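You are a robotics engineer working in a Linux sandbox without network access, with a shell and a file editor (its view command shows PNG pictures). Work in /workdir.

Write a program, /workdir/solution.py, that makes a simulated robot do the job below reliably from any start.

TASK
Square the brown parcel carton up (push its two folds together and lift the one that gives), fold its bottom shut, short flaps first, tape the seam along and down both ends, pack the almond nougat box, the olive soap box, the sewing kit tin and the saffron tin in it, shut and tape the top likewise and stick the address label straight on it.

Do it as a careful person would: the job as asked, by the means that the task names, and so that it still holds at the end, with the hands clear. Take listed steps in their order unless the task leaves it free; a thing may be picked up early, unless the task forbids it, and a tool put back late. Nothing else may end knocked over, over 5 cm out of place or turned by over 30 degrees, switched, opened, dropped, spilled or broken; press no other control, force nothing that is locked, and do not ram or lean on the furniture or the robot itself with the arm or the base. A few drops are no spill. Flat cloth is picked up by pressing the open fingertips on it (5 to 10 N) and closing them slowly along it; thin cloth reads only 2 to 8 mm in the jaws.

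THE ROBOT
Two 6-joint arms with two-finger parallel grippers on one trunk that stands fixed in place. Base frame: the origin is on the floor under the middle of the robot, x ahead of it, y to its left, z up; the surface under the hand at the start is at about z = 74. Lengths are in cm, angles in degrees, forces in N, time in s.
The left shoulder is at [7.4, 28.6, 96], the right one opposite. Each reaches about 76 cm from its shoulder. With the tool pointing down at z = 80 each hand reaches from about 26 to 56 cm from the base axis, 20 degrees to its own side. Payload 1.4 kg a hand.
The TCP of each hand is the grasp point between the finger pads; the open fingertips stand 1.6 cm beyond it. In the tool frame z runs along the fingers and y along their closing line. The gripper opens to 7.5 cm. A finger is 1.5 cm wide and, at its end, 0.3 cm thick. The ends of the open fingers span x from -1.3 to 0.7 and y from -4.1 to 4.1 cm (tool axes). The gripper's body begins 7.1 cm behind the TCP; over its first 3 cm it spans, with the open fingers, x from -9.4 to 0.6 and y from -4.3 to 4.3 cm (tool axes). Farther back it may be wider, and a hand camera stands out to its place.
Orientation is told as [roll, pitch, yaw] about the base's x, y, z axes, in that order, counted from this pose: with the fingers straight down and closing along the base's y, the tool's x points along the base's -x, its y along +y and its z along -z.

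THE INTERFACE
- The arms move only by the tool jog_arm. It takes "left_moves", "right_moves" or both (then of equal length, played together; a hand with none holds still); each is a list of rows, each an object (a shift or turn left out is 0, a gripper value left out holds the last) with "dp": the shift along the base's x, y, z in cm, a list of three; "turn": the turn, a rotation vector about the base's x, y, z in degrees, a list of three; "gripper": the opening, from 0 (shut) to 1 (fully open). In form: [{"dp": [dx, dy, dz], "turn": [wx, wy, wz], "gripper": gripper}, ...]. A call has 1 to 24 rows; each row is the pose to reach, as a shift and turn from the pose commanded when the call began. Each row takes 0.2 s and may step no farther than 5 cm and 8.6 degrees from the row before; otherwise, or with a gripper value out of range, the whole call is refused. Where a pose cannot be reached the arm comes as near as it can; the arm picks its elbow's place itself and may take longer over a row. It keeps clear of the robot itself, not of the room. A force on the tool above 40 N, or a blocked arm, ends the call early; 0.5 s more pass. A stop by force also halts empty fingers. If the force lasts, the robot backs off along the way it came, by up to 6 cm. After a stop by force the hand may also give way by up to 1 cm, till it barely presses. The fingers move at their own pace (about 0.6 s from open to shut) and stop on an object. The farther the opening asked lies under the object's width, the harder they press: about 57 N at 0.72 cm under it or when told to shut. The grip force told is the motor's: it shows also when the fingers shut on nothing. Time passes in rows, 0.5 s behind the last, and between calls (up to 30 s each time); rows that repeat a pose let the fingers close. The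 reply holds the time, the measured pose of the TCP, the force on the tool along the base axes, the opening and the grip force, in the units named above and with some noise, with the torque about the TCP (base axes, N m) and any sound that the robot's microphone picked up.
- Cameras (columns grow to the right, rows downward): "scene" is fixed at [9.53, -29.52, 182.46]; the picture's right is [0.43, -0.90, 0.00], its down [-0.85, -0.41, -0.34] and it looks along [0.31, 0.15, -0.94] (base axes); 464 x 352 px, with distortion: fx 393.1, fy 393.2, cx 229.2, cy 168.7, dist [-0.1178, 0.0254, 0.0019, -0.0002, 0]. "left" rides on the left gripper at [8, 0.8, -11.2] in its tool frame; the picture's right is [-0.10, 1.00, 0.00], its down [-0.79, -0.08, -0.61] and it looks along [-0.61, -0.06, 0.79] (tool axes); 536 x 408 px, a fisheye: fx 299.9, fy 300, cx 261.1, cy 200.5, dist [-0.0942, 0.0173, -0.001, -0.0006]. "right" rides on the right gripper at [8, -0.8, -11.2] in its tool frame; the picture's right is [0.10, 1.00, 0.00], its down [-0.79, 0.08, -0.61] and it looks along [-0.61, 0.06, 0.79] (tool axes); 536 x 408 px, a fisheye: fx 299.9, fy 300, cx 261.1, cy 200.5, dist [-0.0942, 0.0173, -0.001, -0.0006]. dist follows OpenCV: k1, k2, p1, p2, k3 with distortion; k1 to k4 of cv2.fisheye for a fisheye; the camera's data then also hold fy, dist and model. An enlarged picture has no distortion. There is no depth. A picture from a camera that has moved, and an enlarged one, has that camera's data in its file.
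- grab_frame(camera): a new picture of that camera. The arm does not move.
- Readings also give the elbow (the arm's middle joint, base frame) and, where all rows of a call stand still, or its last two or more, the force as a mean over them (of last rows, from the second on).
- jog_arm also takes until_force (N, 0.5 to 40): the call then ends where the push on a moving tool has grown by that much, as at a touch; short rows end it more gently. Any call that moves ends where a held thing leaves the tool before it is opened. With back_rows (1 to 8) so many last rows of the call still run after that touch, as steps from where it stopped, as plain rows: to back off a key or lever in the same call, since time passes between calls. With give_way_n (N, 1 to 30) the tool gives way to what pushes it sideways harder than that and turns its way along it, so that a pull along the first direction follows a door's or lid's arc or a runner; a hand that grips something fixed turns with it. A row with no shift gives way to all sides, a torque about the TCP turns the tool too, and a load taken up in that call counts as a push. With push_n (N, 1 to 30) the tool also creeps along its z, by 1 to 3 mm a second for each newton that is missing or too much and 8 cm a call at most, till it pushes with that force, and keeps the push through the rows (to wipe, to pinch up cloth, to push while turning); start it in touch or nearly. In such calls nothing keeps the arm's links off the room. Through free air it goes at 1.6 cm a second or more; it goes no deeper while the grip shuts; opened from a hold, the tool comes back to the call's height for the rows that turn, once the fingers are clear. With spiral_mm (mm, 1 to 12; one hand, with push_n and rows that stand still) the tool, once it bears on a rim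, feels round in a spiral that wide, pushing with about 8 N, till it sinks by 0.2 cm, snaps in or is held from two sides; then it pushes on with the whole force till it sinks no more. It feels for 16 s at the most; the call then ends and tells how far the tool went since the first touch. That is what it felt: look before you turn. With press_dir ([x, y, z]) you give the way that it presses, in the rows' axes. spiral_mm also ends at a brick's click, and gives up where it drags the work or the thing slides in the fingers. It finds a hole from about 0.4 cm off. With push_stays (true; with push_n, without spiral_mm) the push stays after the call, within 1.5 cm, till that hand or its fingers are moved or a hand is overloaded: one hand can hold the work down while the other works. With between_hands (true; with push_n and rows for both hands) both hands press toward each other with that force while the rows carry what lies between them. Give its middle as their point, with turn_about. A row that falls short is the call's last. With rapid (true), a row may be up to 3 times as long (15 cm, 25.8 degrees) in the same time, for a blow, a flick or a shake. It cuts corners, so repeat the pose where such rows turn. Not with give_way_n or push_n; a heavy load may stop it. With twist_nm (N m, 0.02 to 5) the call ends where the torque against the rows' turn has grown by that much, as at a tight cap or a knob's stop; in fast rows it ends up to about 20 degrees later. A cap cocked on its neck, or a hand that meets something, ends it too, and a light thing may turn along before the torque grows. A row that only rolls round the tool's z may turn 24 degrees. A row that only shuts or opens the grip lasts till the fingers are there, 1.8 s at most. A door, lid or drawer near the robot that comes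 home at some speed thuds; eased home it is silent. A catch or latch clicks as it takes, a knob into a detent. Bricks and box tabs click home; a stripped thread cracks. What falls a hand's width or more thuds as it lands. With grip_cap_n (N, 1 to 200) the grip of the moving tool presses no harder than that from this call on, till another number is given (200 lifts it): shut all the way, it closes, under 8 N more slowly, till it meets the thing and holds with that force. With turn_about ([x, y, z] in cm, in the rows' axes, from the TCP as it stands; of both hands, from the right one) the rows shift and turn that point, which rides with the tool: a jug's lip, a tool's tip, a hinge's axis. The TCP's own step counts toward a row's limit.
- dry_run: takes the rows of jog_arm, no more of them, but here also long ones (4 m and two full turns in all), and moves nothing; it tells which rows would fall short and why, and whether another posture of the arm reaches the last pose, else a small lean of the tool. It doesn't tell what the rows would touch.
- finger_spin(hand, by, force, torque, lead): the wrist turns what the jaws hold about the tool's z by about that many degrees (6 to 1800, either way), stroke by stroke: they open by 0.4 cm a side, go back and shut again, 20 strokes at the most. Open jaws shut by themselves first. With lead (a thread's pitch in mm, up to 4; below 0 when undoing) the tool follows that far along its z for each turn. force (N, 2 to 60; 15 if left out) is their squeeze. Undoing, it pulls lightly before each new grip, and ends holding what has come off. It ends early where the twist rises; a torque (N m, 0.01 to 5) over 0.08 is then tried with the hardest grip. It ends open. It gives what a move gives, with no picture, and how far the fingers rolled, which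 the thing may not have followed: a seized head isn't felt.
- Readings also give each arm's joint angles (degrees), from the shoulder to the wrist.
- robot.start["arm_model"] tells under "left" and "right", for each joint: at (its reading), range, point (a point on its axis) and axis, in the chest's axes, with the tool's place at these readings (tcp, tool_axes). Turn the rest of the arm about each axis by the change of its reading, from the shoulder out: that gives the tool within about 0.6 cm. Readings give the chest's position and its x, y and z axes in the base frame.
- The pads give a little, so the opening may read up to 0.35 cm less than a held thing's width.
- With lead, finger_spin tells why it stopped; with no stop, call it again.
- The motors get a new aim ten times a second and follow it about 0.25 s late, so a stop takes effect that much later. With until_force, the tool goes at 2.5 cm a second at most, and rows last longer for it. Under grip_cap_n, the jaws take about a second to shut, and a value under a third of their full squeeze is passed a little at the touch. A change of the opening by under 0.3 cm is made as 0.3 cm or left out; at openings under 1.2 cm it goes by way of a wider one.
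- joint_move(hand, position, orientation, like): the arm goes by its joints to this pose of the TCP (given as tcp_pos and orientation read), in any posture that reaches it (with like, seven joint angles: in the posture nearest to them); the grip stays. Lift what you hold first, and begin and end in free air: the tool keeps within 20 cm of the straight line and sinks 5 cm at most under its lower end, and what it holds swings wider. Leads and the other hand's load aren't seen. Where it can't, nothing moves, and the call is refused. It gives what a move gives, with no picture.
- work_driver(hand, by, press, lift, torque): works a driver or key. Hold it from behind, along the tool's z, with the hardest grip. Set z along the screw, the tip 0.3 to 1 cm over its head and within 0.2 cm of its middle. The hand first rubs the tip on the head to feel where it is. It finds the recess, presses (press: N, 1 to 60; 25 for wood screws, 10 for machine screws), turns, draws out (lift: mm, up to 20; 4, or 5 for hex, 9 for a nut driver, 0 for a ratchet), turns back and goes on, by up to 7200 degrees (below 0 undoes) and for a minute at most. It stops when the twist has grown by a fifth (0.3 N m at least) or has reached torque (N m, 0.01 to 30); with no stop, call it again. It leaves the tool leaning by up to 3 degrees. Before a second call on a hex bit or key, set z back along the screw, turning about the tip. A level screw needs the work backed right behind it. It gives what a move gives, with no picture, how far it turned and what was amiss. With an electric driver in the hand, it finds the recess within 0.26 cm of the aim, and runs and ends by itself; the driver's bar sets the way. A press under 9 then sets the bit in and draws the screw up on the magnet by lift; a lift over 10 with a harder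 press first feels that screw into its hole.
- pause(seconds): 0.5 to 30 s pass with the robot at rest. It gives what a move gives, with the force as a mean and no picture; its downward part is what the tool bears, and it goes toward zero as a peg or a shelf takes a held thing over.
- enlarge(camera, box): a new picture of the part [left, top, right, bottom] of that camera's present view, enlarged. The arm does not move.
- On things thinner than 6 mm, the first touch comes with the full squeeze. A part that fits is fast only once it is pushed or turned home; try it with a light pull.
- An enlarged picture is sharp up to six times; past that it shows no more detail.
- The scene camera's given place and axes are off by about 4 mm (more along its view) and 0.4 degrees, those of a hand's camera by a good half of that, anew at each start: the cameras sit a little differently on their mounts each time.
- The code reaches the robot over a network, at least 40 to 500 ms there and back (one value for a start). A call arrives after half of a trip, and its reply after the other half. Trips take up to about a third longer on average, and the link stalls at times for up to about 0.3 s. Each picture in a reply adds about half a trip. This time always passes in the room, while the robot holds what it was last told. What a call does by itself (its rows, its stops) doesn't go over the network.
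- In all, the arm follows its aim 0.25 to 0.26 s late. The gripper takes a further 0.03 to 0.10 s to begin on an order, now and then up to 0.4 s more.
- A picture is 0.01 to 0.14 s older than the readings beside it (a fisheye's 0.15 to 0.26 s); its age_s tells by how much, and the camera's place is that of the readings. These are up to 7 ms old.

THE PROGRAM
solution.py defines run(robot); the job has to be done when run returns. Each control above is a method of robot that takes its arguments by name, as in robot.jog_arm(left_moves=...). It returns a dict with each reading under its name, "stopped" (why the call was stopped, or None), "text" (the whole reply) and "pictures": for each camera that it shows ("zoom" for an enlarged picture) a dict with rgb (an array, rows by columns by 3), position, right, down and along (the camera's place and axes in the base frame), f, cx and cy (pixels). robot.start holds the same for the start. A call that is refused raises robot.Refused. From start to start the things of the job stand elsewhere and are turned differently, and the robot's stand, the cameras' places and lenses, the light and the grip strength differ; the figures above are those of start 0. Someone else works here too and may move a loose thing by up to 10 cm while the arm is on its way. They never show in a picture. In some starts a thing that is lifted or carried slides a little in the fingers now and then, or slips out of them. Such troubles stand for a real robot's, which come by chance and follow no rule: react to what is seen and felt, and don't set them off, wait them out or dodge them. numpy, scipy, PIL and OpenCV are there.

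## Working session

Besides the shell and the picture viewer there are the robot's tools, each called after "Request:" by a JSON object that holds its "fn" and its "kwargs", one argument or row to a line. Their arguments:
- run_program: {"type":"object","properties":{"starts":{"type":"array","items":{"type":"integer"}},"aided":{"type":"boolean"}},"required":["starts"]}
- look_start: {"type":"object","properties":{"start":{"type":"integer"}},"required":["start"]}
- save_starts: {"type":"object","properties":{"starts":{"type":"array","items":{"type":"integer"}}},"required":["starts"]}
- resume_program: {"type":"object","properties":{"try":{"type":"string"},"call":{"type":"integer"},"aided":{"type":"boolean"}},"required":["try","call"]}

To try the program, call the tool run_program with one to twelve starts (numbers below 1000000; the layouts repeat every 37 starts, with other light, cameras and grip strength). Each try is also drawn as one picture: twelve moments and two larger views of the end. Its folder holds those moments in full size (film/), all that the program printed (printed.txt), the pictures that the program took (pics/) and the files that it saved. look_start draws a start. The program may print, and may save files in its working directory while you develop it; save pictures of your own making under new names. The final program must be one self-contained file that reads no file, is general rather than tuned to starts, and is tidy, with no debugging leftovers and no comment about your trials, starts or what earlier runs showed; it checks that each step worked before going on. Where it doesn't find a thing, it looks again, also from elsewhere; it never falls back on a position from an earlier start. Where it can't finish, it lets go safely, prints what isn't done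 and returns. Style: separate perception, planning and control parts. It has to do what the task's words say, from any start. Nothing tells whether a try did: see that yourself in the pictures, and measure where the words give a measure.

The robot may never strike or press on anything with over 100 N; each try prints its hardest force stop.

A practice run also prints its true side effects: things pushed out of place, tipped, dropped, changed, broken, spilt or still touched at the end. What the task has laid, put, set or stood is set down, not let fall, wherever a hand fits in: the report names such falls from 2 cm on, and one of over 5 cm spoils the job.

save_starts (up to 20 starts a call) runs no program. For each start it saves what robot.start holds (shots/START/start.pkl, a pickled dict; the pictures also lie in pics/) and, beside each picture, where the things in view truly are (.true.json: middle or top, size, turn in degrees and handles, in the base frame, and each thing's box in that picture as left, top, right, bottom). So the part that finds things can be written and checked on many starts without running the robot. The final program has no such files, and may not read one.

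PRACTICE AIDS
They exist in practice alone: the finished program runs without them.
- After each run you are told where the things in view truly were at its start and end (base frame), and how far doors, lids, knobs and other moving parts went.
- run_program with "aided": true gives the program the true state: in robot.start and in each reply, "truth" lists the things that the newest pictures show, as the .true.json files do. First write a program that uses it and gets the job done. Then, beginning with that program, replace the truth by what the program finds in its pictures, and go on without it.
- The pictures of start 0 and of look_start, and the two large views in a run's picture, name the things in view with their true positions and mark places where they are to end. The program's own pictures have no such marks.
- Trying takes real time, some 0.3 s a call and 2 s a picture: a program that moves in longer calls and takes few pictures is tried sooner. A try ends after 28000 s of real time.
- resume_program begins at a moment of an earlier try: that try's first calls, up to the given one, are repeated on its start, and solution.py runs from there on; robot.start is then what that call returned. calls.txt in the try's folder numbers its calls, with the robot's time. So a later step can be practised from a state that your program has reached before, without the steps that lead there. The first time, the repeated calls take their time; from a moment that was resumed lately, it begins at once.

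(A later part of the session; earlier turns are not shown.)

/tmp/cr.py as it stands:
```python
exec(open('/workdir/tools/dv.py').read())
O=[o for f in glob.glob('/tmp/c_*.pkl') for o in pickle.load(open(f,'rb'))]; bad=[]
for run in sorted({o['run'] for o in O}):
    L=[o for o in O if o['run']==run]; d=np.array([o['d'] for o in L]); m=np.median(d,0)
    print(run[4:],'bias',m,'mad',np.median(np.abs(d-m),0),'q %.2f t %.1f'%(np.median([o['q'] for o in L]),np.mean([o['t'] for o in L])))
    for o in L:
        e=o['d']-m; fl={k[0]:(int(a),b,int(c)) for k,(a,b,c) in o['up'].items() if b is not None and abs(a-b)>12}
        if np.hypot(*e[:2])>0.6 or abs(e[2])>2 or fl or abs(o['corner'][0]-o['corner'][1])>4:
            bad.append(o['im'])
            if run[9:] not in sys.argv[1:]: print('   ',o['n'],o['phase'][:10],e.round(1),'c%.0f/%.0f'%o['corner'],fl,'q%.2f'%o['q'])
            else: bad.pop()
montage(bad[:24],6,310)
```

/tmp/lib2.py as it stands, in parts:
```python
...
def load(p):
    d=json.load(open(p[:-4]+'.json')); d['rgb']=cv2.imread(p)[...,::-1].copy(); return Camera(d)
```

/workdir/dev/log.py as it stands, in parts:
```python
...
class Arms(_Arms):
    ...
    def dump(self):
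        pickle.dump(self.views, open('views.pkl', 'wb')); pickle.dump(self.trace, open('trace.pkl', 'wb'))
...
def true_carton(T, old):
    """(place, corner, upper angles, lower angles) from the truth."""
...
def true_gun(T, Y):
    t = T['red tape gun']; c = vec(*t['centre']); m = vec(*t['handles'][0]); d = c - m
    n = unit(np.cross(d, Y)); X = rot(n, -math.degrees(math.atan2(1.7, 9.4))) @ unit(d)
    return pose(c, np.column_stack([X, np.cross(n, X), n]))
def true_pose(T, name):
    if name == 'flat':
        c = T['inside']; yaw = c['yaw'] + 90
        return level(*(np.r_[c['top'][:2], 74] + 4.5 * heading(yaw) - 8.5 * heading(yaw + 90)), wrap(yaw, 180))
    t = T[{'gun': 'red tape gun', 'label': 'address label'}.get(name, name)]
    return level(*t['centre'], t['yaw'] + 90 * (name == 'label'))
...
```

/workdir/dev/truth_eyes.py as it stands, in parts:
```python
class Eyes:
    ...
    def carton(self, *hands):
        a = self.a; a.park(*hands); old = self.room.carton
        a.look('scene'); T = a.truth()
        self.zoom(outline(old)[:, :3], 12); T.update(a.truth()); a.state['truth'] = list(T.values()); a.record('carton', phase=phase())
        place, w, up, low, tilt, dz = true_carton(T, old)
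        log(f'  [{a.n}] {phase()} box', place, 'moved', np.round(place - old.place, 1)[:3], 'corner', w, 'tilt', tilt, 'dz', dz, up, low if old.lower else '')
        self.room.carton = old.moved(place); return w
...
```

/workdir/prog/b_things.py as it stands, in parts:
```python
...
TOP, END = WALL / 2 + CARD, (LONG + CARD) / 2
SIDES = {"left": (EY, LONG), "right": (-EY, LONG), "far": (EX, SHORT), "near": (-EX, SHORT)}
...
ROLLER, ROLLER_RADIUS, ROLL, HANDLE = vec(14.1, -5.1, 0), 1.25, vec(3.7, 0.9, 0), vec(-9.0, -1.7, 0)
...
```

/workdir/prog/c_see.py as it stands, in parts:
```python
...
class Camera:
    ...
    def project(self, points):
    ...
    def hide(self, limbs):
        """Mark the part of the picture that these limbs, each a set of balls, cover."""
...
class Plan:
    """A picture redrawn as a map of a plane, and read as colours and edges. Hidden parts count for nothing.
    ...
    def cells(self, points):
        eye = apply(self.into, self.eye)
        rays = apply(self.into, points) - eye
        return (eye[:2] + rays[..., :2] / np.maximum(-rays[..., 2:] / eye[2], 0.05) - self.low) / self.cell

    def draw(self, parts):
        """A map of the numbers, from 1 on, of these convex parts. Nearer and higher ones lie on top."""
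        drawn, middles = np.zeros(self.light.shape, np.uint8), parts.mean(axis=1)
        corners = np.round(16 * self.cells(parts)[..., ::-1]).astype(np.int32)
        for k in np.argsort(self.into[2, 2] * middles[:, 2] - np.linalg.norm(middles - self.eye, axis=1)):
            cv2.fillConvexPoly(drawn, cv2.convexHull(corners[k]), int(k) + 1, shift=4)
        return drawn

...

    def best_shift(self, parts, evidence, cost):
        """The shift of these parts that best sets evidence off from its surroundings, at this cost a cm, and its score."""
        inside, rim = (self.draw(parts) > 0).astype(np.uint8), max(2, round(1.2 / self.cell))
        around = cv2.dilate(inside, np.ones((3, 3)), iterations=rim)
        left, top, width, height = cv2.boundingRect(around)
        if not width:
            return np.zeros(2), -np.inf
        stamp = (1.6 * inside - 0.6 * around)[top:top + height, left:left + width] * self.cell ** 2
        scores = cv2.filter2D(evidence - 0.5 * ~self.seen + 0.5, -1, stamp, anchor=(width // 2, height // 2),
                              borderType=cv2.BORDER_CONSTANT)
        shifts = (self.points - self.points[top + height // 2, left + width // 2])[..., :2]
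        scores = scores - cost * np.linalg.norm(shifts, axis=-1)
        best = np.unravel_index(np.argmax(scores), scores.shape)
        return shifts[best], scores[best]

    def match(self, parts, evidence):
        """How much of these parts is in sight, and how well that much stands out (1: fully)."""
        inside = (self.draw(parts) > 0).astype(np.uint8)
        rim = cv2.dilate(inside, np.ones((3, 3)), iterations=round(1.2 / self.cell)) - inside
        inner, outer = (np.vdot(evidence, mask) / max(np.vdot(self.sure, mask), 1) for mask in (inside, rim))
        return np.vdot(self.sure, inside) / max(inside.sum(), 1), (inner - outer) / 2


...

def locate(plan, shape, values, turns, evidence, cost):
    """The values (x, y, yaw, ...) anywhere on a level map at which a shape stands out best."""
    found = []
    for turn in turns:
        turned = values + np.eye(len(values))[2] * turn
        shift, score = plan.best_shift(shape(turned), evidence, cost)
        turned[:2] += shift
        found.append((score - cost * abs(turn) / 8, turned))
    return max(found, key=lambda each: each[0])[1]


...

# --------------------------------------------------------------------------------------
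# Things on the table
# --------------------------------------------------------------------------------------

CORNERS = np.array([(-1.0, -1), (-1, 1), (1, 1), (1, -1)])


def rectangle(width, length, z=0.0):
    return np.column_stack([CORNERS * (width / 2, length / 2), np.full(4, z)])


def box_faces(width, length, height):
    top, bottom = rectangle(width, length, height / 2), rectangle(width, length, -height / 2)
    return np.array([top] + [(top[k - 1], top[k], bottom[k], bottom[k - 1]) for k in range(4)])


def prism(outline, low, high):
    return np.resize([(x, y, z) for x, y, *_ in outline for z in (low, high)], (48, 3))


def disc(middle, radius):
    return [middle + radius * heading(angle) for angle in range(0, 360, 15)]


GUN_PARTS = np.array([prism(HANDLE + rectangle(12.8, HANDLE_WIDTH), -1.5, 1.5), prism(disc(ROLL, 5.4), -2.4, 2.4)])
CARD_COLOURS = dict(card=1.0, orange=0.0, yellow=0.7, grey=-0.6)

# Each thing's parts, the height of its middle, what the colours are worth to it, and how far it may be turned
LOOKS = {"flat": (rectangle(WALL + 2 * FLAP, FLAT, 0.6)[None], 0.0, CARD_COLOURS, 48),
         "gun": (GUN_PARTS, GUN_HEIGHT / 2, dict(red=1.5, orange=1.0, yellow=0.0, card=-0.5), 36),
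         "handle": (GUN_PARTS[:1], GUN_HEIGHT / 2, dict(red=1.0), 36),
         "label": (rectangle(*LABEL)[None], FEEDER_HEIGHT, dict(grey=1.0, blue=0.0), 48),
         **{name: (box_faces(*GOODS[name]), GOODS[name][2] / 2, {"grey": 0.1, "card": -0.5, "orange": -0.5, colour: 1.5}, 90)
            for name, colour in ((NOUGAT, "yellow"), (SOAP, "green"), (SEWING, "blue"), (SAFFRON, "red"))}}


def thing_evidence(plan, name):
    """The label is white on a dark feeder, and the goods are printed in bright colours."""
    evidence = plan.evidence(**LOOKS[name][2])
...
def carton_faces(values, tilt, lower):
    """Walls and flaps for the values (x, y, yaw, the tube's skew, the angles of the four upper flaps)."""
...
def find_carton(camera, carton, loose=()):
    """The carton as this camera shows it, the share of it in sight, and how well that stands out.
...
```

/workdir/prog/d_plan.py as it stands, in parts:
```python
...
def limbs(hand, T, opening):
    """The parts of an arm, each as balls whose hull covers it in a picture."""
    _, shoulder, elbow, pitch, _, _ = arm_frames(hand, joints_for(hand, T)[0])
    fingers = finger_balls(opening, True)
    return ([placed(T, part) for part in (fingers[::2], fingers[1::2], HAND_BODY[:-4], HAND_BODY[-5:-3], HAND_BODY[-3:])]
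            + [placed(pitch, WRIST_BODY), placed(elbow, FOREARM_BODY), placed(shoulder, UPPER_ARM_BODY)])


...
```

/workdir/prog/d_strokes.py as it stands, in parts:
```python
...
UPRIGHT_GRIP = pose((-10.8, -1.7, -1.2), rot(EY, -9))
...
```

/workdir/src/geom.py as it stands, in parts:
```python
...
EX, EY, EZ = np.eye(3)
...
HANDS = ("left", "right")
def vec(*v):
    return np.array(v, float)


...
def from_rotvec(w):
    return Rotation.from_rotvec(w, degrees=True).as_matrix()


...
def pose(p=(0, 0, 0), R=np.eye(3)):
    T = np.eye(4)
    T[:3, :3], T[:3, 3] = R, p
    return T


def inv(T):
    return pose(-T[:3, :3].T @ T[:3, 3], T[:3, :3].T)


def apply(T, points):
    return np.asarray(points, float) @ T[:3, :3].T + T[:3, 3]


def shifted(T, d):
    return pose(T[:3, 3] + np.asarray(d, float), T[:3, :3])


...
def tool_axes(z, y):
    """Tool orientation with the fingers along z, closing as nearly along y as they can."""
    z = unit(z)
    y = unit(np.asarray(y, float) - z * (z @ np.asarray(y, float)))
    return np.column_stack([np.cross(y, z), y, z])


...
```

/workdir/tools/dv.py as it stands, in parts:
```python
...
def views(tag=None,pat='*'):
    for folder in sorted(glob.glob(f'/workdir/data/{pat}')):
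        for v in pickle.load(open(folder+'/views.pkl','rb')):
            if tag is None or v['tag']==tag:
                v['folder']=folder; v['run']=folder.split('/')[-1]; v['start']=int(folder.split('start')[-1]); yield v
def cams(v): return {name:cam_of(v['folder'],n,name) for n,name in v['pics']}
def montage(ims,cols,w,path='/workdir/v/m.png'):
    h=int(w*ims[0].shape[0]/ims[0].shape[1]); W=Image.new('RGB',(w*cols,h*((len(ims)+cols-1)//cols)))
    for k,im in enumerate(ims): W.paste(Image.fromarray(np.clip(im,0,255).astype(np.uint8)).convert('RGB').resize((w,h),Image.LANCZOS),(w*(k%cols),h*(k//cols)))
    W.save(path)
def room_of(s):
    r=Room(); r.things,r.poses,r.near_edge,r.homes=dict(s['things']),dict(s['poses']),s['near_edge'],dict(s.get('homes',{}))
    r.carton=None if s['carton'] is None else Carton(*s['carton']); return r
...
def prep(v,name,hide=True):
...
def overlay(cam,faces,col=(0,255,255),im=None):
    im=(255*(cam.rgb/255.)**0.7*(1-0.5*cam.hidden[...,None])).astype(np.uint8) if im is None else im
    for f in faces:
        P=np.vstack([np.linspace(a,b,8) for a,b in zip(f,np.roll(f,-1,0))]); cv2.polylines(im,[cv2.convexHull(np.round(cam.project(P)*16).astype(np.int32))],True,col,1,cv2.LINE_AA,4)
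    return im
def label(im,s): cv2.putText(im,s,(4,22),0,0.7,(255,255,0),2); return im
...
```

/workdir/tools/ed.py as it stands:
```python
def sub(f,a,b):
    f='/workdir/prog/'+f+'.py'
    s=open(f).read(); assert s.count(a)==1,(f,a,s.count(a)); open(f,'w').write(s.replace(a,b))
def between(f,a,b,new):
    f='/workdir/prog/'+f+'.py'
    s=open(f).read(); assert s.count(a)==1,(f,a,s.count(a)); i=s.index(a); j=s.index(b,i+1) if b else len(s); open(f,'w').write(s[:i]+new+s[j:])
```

View /workdir/v/m.png

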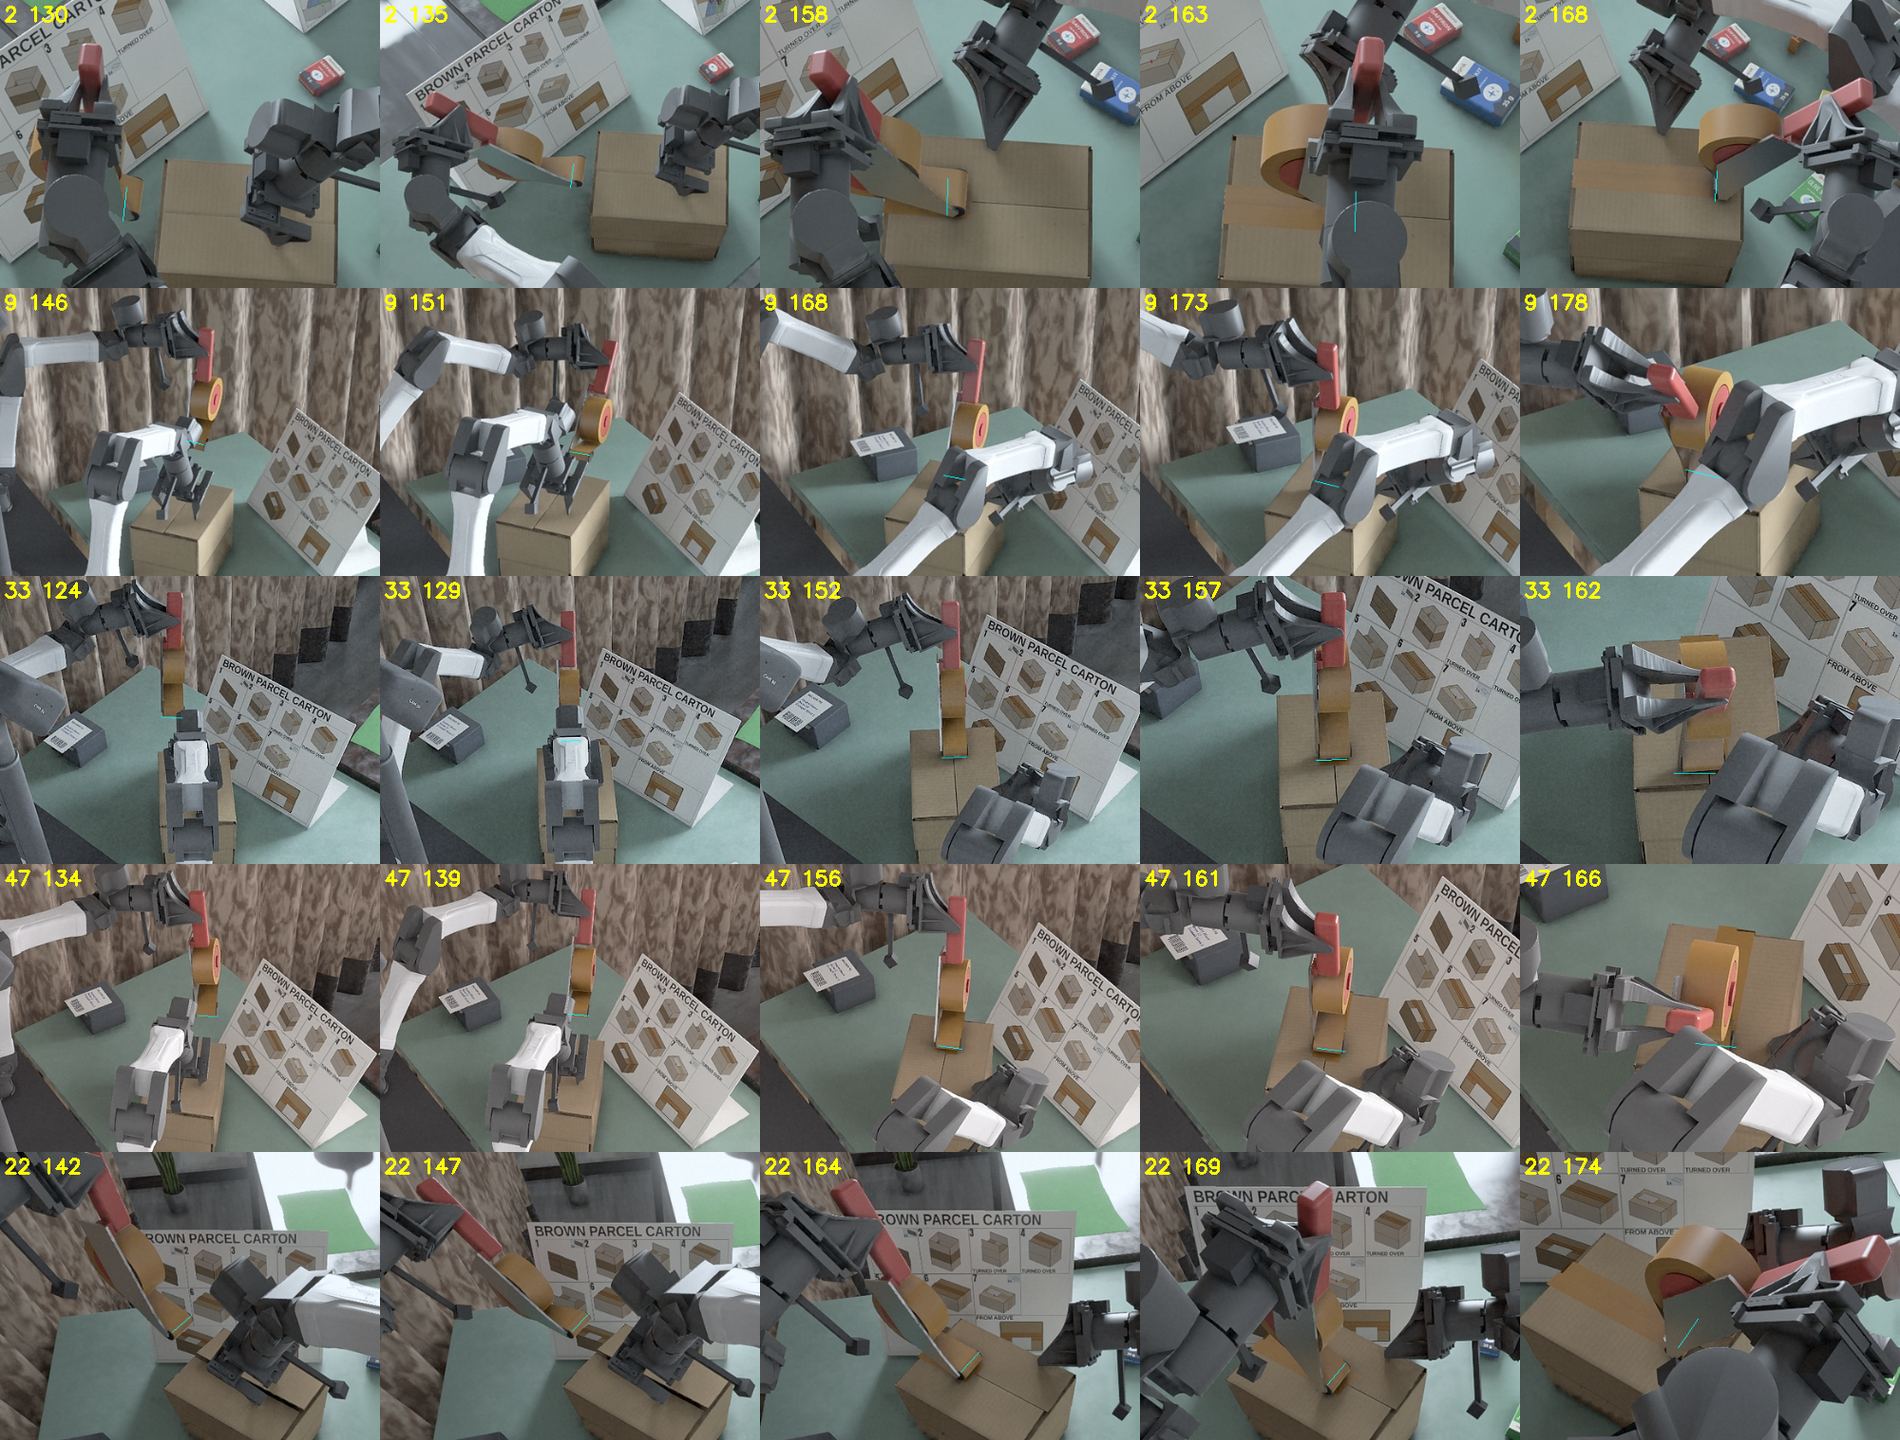

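```bash
cd /workdir; export OMP_NUM_THREADS=1 OPENBLAS_NUM_THREADS=1; cat > /tmp/g1.py <<'E'
exec(open('/workdir/tools/dv.py').read())
def rectify(cam,G,z):
    X,Y=np.meshgrid(np.arange(-18,19,0.04),np.arange(8,-10,-0.04)); uv=cam.project(apply(G,np.dstack([X,Y,np.full_like(X,z)]))).astype(np.float32)
    im=cv2.remap((255*(cam.rgb/255.)**0.7).astype(np.uint8),uv,None,cv2.INTER_CUBIC)
    for x in range(-16,19,2):
        for y in range(-8,9,2): cv2.circle(im,(int((x+18)/.04),int((8-y)/.04)),3 if x%10==0 and y==0 else 1,(0,255,255),-1)
    return im
ims=[]
for v in views('survey zoom'):
    if v['start'] in (44,) and not ims:
        cam=prep(v,'zoom',False); G=true_pose(v['truth'],'gun'); print(G[:3,3],v['truth']['red tape gun']); ims+=[rectify(cam,G,2.4),rectify(cam,G,-2.6)]
for v in views('gun'):
    if (v['start'],v['n']) in ((2,135),(22,147),(22,164),(2,168)):
        cam=prep(v,'zoom',False); G=true_gun(v['truth'],v['at']['left'][:3,1]); ims.append(rectify(cam,G,-2.7))
montage(ims,2,925)
E
python3 /tmp/g1.py
```

```text
[49.4 26.5 76.9] {'name': 'red tape gun', 'centre': [49.4, 26.5, 76.9], 'size': [30.7, 12.5, 5.8], 'yaw': 0.0, 'tilt': 0, 'foot_top_z': [74.0, 79.8], 'handles': [[40.0, 24.8, 76.9]]}
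```

View /workdir/v/m.png

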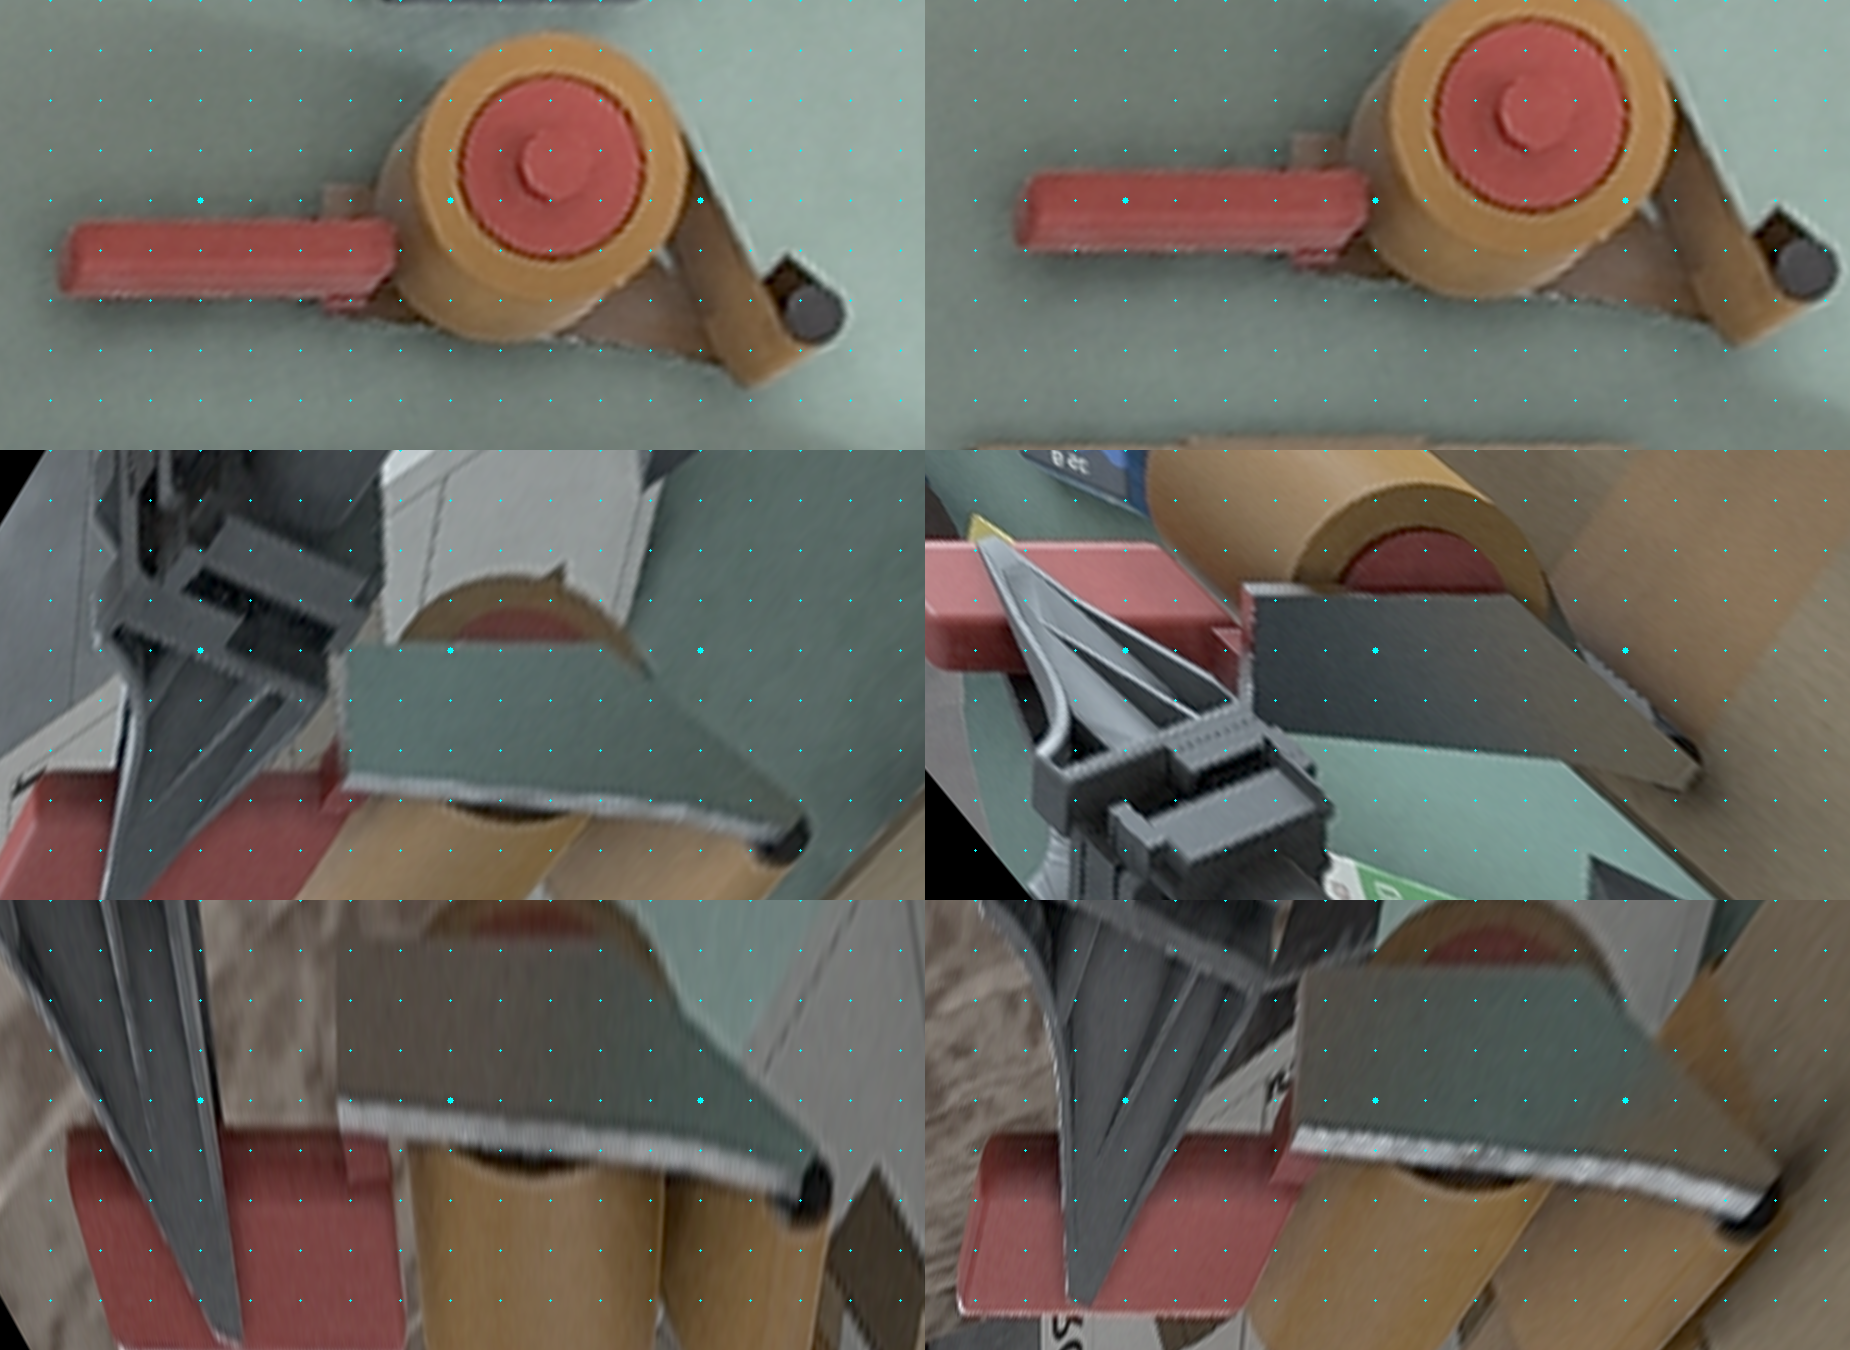

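```bash
cd /workdir; export OMP_NUM_THREADS=1 OPENBLAS_NUM_THREADS=1; cat > /tmp/e.py <<'E'
exec(open('/workdir/tools/ed.py').read())
between('c_see','    def draw(self, parts):','    def best_shift','''    def draw(self, parts, layers=0):
        """A map of the numbers, from 1 on, of these convex parts. Within a layer, nearer and higher ones lie on top."""
        drawn, middles = np.zeros(self.light.shape, np.uint8), parts.mean(axis=1)
        corners = np.round(16 * self.cells(parts)[..., ::-1]).astype(np.int32)
        for k in np.argsort(100 * layers + (self.into[2, 2] > 0.999) * middles[:, 2] - np.linalg.norm(middles - self.eye, axis=1)):
            cv2.fillConvexPoly(drawn, cv2.convexHull(corners[k]), int(k) + 1, shift=4)
        return drawn

    def score(self, parts, evidence, sharpness, layers=0):
        """The evidence (square cm) that these parts cover, and so much more for each cm of edge that they meet."""
        drawn = self.draw(parts, layers)
        area = sum(cv2.sumElems(cv2.copyTo(each, (drawn == k + 1 if len(evidence) > 1 else drawn > 0).view(np.uint8)))[0]
                   for k, each in enumerate(evidence)) * self.cell ** 2
        borders = (drawn[1:] != drawn[:-1], drawn[:, 1:] != drawn[:, :-1]) if sharpness else ()
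        return area + sharpness * self.cell * sum(float(edges[border].sum()) for edges, border in zip(self.edges, borders))

''')
sub('c_see','def locate(plan','''def home_in(score, spreads, rounds=16, count=90):
    """The values that score best, found by drawing ever closer swarms of them, at first this widely around zero."""
    dice, middle, root = np.random.default_rng(0), np.zeros(len(spreads)), np.diag(spreads)
    for _ in range(rounds):
        swarm = middle + dice.standard_normal((count, len(middle))) @ root.T
        best = swarm[np.argsort([-score(values) for values in swarm])[:count // 6]]
        root = np.linalg.cholesky(0.35 * root @ root.T + 0.65 * (best - middle).T @ (best - middle) / len(best))
        middle = best.mean(axis=0)
    return middle


def locate(plan''')
s=open('/workdir/prog/c_see.py').read()
s+='''

# --------------------------------------------------------------------------------------
# The tape gun in the hand
# --------------------------------------------------------------------------------------

RED_PART, TAPE_PART = dict(red=1.5, orange=-0.5), dict(orange=1.5, yellow=0.5, card=-0.4, red=-0.5)
STEEL_PART = dict(table=0.0, grey=0.0, card=0.0, blue=0.0, green=0.0, orange=-0.5)
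HELD_GUN = np.array([*GUN_PARTS, prism([(8.5, 3.3), (13.0, -5.7)], -2.4, 2.4), prism(disc(ROLLER, ROLLER_RADIUS), -2.4, 2.4),
                     prism(disc(ROLL, 3.7), 2.4, 2.5), prism(disc(ROLL, 3.7), -2.5, -2.4),
                     prism([(-3.7, -3.2), (-3.7, 2.2), (6.3, 2.2), (14.8, -4.4), (13.8, -5.6)], -2.9, -2.6)])
HELD_COLOURS = (RED_PART, TAPE_PART, TAPE_PART, dict(TAPE_PART, grey=-0.3), RED_PART, RED_PART, STEEL_PART)


def find_gun(camera, tool, grip, spreads, height=None):
    """How the gun lies in the tool, and how well its handle and roll stand out there.

    The grip may be off by these spreads (shifts and turns in the tool's axes); the roller's height may be known."""
    gun = tool @ inv(grip)
    toward = camera.T[:3, 3] - gun[:3, 3]
    plan = Plan(camera, pose(gun[:3, 3], tool_axes(toward, np.cross(toward, gun[:3, 0]))), (22, 16), 0.18)
    evidence = [plan.evidence(**colours) for colours in HELD_COLOURS]
    side = toward @ gun[:3, 2]
    layers = vec(0, 0, 0, 0, *np.where((side > 2.5, side < -2.5, side < -2.9), (1, 1, 2), -1))

    def moved(values):
        return tool @ pose(values[:3], from_rotvec(values[3:])) @ inv(grip)

    def score(values):
        off = 0.0 if height is None else (apply(moved(values), ROLLER)[2] - height) / 0.3
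        return plan.score(apply(moved(values), HELD_GUN), evidence, 0.3, layers) - STRAY * (np.sum((values / spreads) ** 2) + off ** 2)

    gun = moved(home_in(score, 1.5 * spreads))
    return inv(gun) @ tool, *plan.match(apply(gun, GUN_PARTS), plan.evidence(red=1.0, orange=1.0, card=-0.5))


STRAY = 0.5
'''
open('/workdir/prog/c_see.py','w').write(s)
E
python3 /tmp/e.py
cat > /tmp/c.py <<'E'
exec(open('/workdir/tools/dv.py').read())
import time
OUT=[]
for pat in sys.argv[1:]:
  for v in views('carton',pat):
    room=room_of(v['room']); cam=prep(v,'zoom'); t=time.time()
    c,vis,q=find_carton(cam,room.carton); corner=90-c.skew
    place,w,up,low,tilt,dz=true_carton(v['truth'],room.carton)
    OUT.append(dict(run=v['run'],n=v['n'],phase=v['phase'].split('/')[0],d=(c.place-place)[:3],corner=(corner,w),up={k:(c.upper[k],up.get(k),room.carton.upper[k]) for k in SIDES},q=q,vis=vis,t=time.time()-t,
      im=label(overlay(cam,carton_faces(vec(*c.place[:3],c.skew,*c.upper.values()),c.place[3],c.lower)),f"{v['start']} {v['n']} {q:.2f}")))
pickle.dump(OUT,open(f'/tmp/c_{len(sys.argv)}.pkl','wb'))
E
rm -f /tmp/c_*.pkl; python3 /tmp/c.py '*start[23]*' & python3 /tmp/c.py '*start[45]*' '*start9'; wait; python3 /tmp/cr.py 31 36 53 54
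```

```text
start2 bias [-0.1  -1.28 -0.01] mad [0.1  0.13 0.58] q 0.85 t 0.3
    40 stand_at [-0.1 -0.1  3.1] c84/84 {} q0.84
    50 start_shor [-0.  -0.2  3.4] c84/84 {} q0.85
    61 start_shor [-0.1 -0.   3. ] c84/84 {} q0.85
    90 fold_botto [ 0.5 -0.6  0.6] c88/89 {} q0.86
    102 fold_botto [ 0.4 -0.6  0.3] c88/89 {'l': (100, 86, 95)} q0.85
    353 fold_long_ [-0.1  0.1  0. ] c90/90 {'r': (89, 105, 95)} q0.86
start22 bias [-0.85  0.72  0.55] mad [0.07 0.11 0.55] q 0.70 t 0.3
start31 bias [ 0.61 -0.21  0.75] mad [0.07 0.1  0.49] q 0.77 t 0.3
start33 bias [1.76 1.15 1.62] mad [0.24 0.29 0.9 ] q 0.69 t 0.4
    56 start_shor [0.6 0.5 0.7] c90/89 {} q0.72
    203 lay_down [ 3.2  3.3 25.6] c90/90 {} q0.50
    213 stand_at [0.9 3.1 3.9] c90/90 {} q0.54
    223 stand_at [0.5 2.9 0.9] c90/90 {} q0.53
    233 stand_at [ 0.   2.3 -2.6] c90/90 {} q0.53
    243 stand_at [0.  3.1 0.1] c90/90 {} q0.54
start35 bias [-0.83  0.19  0.18] mad [0.05 0.04 0.51] q 0.81 t 0.3
    413 tape_seam [ 0.   0.1 -0.2] c90/88 {'n': (103, 90, 90)} q0.75
start36 bias [ 1.01 -0.09  2.14] mad [0.2  0.15 1.97] q 0.75 t 0.3
start44 bias [ 0.37  0.35 -0.22] mad [0.13 0.05 0.69] q 0.74 t 0.3
    56 start_shor [-0.2  0.   2.9] c85/85 {} q0.76
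    204 lay_down [-0.4  0.3  0.4] c90/88 {'n': (17, 1, 0)} q0.76
start47 bias [0.22 1.04 0.02] mad [0.16 0.13 1.12] q 0.75 t 0.3
    57 start_shor [0.6 0.8 1.1] c87/87 {} q0.77
    211 lay_down [-0.2  0.6 -0.1] c90/88 {'l': (-25, 0, 0), 'n': (15, 0, 0)} q0.77
start53 bias [-0.11 -0.02  0.83] mad [0.1  0.07 0.34] q 0.76 t 0.3
start54 bias [-0.14  1.14 -0.  ] mad [0.53 0.11 0.44] q 0.75 t 0.3
start9 bias [-0.45 -0.79  1.2 ] mad [0.2  0.19 1.26] q 0.65 t 0.4
    39 stand_at [  4.7  12.3 -45.3] c90/66 {'l': (28, 0, 0), 'n': (-22, 1, 0)} q0.48
    51 stand_at [  8.5  19.7 -60.7] c96/78 {'l': (15, 0, 0), 'r': (-21, 0, 0)} q0.21
    61 start_shor [  7.9  16.6 -57. ] c96/84 {'l': (29, 0, 0), 'n': (-23, 1, 0)} q0.35
    71 start_shor [  8.5  17.8 -55.7] c97/85 {'n': (-15, -1, 0)} q0.26
    129 fold_long_ [-0.  -0.1 -1.5] c90/91 {'r': (89, 104, 95)} q0.72
    206 tape_seam [ 0.4  0.5 -1.4] c90/92 {'r': (90, 104, 90)} q0.66
    219 lay_down [-0.6  0.2  0. ] c90/90 {} q0.62
    232 stand_at [ 0.  -0.3  2.1] c90/90 {} q0.65
    280 fold_top [-0.2 -0.6  1. ] c90/90 {} q0.64
    344 fold_top [-0.2 -0.3 -0.6] c90/91 {'n': (30, 15, 30)} q0.67
```

View /workdir/v/m.png

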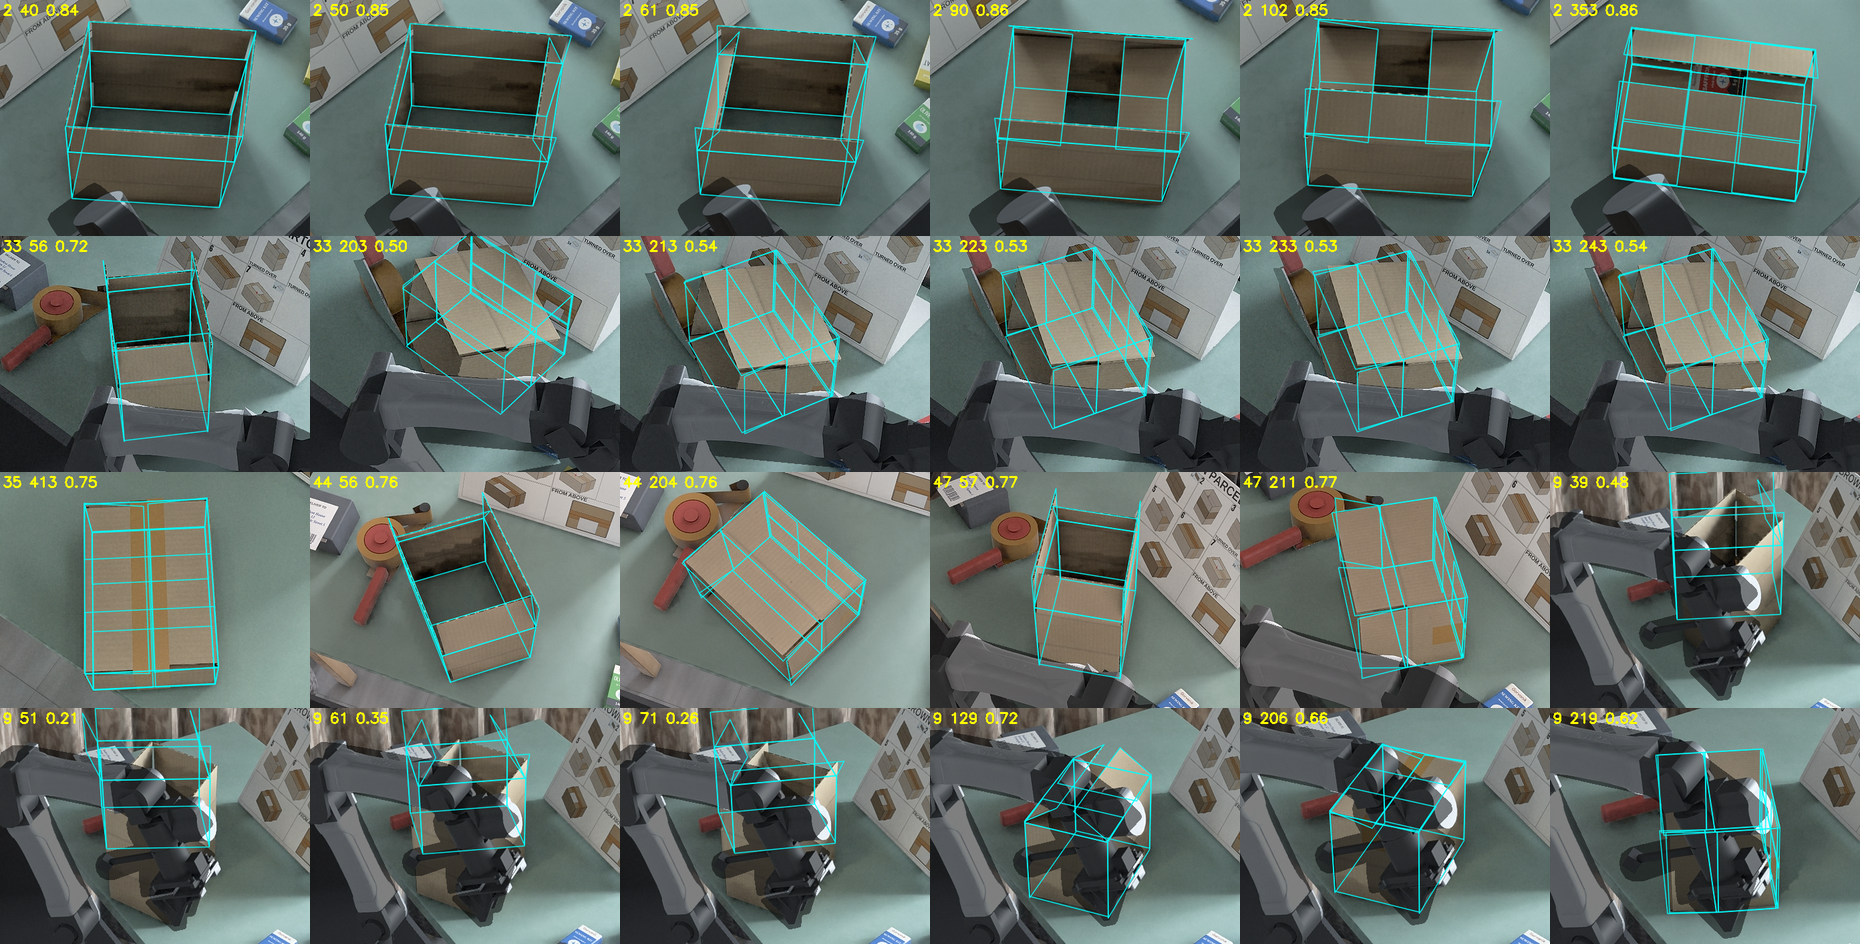

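```bash
cd /workdir; export OMP_NUM_THREADS=1 OPENBLAS_NUM_THREADS=1; cat > /tmp/g.py <<'E'
exec(open('/workdir/tools/dv.py').read())
import time
for a in sys.argv[2:]: exec(a)
O=[o for f in glob.glob('/tmp/c_*.pkl') for o in pickle.load(open(f,'rb'))]
OUT=[]
for run in sorted({o['run'] for o in O})[int(sys.argv[1])::2]:
    bias=np.median([o['d'] for o in O if o['run']==run and o['q']>0.6],0); last=-99
    for v in views('gun',run):
        if v['n']-last>40: k=0; grip=UPRIGHT_GRIP
        else: k+=1
        last=v['n']
        if 'red tape gun' not in v['truth']: continue
        cam=cams(v)['zoom']; cam.T[:2,3]-=bias[:2]; cam.grey=prep(v,'zoom',False).grey
        for h in HANDS: cam.hide(limbs(h,v['at'][h],v['opening'][h]))
        room=room_of(v['room']); C=room.carton.T; tool=v['at']['left']; t=time.time()
        G=true_gun(v['truth'],tool[:3,1]); true=apply(G,ROLLER)
        if k==2:
            g=tool@inv(grip); grip=inv(shifted(g,(true-apply(g,ROLLER))[2]*EZ))@tool
        before=apply(inv(C),apply(tool@inv(grip),ROLLER))-apply(inv(C),true)
        grip,vis,q=find_gun(cam,tool,grip,vec(2,1,1,3,6,4) if k==0 else vec(.5,.5,.5,2,2,2),C[2,3]+TOP+ROLLER_RADIUS if k>1 else None)
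        g=tool@inv(grip); e=apply(inv(C),apply(g,ROLLER))-apply(inv(C),true)
        OUT.append(dict(run=run,n=v['n'],k=k,e=e,before=before,vis=vis,q=q,t=time.time()-t,x=(grip[0,3],(inv(G)@tool)[0,3]),im=label(overlay(cam,apply(g,HELD_GUN)),f"{v['start']} {v['n']} {q:.2f}")))
pickle.dump(OUT,open(f'/tmp/g_{sys.argv[1]}.pkl','wb'))
E
cat > /tmp/gr.py <<'E'
exec(open('/workdir/tools/dv.py').read())
O=sorted([o for f in glob.glob('/tmp/g_*.pkl') for o in pickle.load(open(f,'rb'))],key=lambda o:(o['run'],o['n'])); s=''
for o in O:
    if o['k']==0: s+='\n%-3s x%.1f/%.1f'%(o['run'][9:],*o['x'])
    s+=' | %.1f %.1f %.1f q%.1f'%(*o['e'],o['q'])
if len(sys.argv)>1: print(s)
for k in range(5): print(k,'mean',np.mean([o['e'] for o in O if o['k']==k],0),'std',np.std([o['e'] for o in O if o['k']==k],0),'before',np.std([o['before'] for o in O if o['k']==k],0))
print(np.mean([o['t'] for o in O])); montage([o['im'] for o in sorted(O,key=lambda o:-np.linalg.norm(o['e']*(2,1,1)))[:12]],4,470,'/workdir/v/n.png')
E
python3 /tmp/g.py 0 & python3 /tmp/g.py 1; wait; python3 /tmp/gr.py v
```

```text
2   x-12.2/-8.9 | 1.6 0.7 -3.4 q0.7 | 1.4 0.6 -2.5 q0.4 | -0.1 0.1 -0.3 q0.3 | 0.1 0.0 -0.2 q0.6 | -0.3 -0.1 -0.2 q0.3
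22  x-10.9/-10.7 | 0.8 1.0 -0.5 q0.4 | 0.7 0.7 -0.7 q0.4 | 0.4 0.1 0.1 q0.4 | 0.6 0.1 0.0 q0.3 | 0.4 -0.4 0.1 q0.3
31  x-10.0/-9.0 | -0.1 1.1 -1.1 q0.5 | 0.0 0.7 -0.7 q0.6
33  x-8.6/-7.2 | -0.1 2.1 -1.4 q0.4 | 0.0 2.4 -1.5 q0.5 | -0.0 0.5 -0.2 q0.5 | 0.1 -1.1 -0.3 q0.4 | 1.0 0.4 -0.0 q0.6
35  x-9.5/-9.4 | 0.2 0.3 -0.1 q0.5 | 0.2 0.1 -0.2 q0.6 | 0.1 -0.3 0.1 q0.6 | 0.1 -0.4 0.1 q0.5 | 0.2 0.1 0.1 q0.5
35  x-10.5/-10.2 | 0.3 0.6 -0.4 q0.6 | 0.0 0.3 -0.5 q0.7 | 0.1 -0.4 0.3 q0.6 | 0.2 -0.7 0.3 q0.5 | -0.2 -0.1 0.4 q0.6
36  x-10.6/-10.1 | -0.6 0.9 -0.7 q0.4 | -0.3 0.9 -1.0 q0.6
44  x-11.3/-10.5 | 0.1 0.7 -0.9 q0.5 | 0.3 0.7 -1.3 q0.5 | 0.2 -0.3 0.0 q0.5 | -0.1 -1.0 0.0 q0.4 | -0.3 -0.8 -0.0 q0.4
44  x-12.2/-11.9 | 0.1 0.2 -0.3 q0.5 | 0.3 0.4 -1.1 q0.6 | 0.6 -0.0 0.2 q0.5 | 0.4 -0.8 0.5 q0.4 | 0.1 -0.5 0.4 q0.5
47  x-10.7/-11.1 | 0.2 0.4 0.2 q0.5 | 0.2 -0.2 0.1 q0.6 | 0.1 -0.3 0.3 q0.6 | 0.2 -1.2 0.3 q0.5 | 0.1 -0.2 0.2 q0.4
47  x-10.6/-11.2 | 0.3 0.1 0.5 q0.6 | 0.1 -0.2 0.0 q0.6 | 0.2 0.0 0.3 q0.7 | 0.4 -0.3 0.6 q0.6 | 0.3 -0.9 0.4 q0.0
53  x-10.3/-10.0 | -0.2 0.4 -0.4 q0.6 | 0.2 0.7 -0.9 q0.6 | 0.3 0.2 0.0 q0.5 | -0.3 -0.5 0.2 q0.5 | -0.0 -0.3 0.2 q0.6
54  x-11.2/-11.3 | 0.3 0.4 -0.1 q0.6 | 0.3 0.3 -0.6 q0.6
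9   x-9.9/-9.4 | -0.2 1.4 -0.7 q0.5 | -0.0 0.4 -0.5 q0.6 | 0.4 -0.3 -0.0 q0.5 | 0.6 -0.2 -0.0 q0.5 | 1.2 0.0 0.1 q0.7
9   x-10.2/-9.6 | -0.2 1.1 -0.7 q0.5 | 0.1 0.1 -0.2 q0.6 | 0.4 -0.4 0.2 q0.6 | 0.5 -0.4 0.1 q0.7 | 1.5 0.0 0.4 q0.5
0 mean [ 0.17  0.76 -0.65] std [0.49 0.5  0.86] before [2.57 1.23 1.07]
1 mean [ 0.23  0.52 -0.78] std [0.37 0.59 0.65] before [0.73 0.89 0.48]
2 mean [ 0.22 -0.09  0.09] std [0.18 0.27 0.18] before [0.52 0.66 0.  ]
3 mean [ 0.23 -0.52  0.12] std [0.26 0.41 0.26] before [0.5  0.4  0.73]
4 mean [ 0.32 -0.23  0.16] std [0.57 0.35 0.19] before [0.7  0.43 0.41]
0.6604927922740127
```

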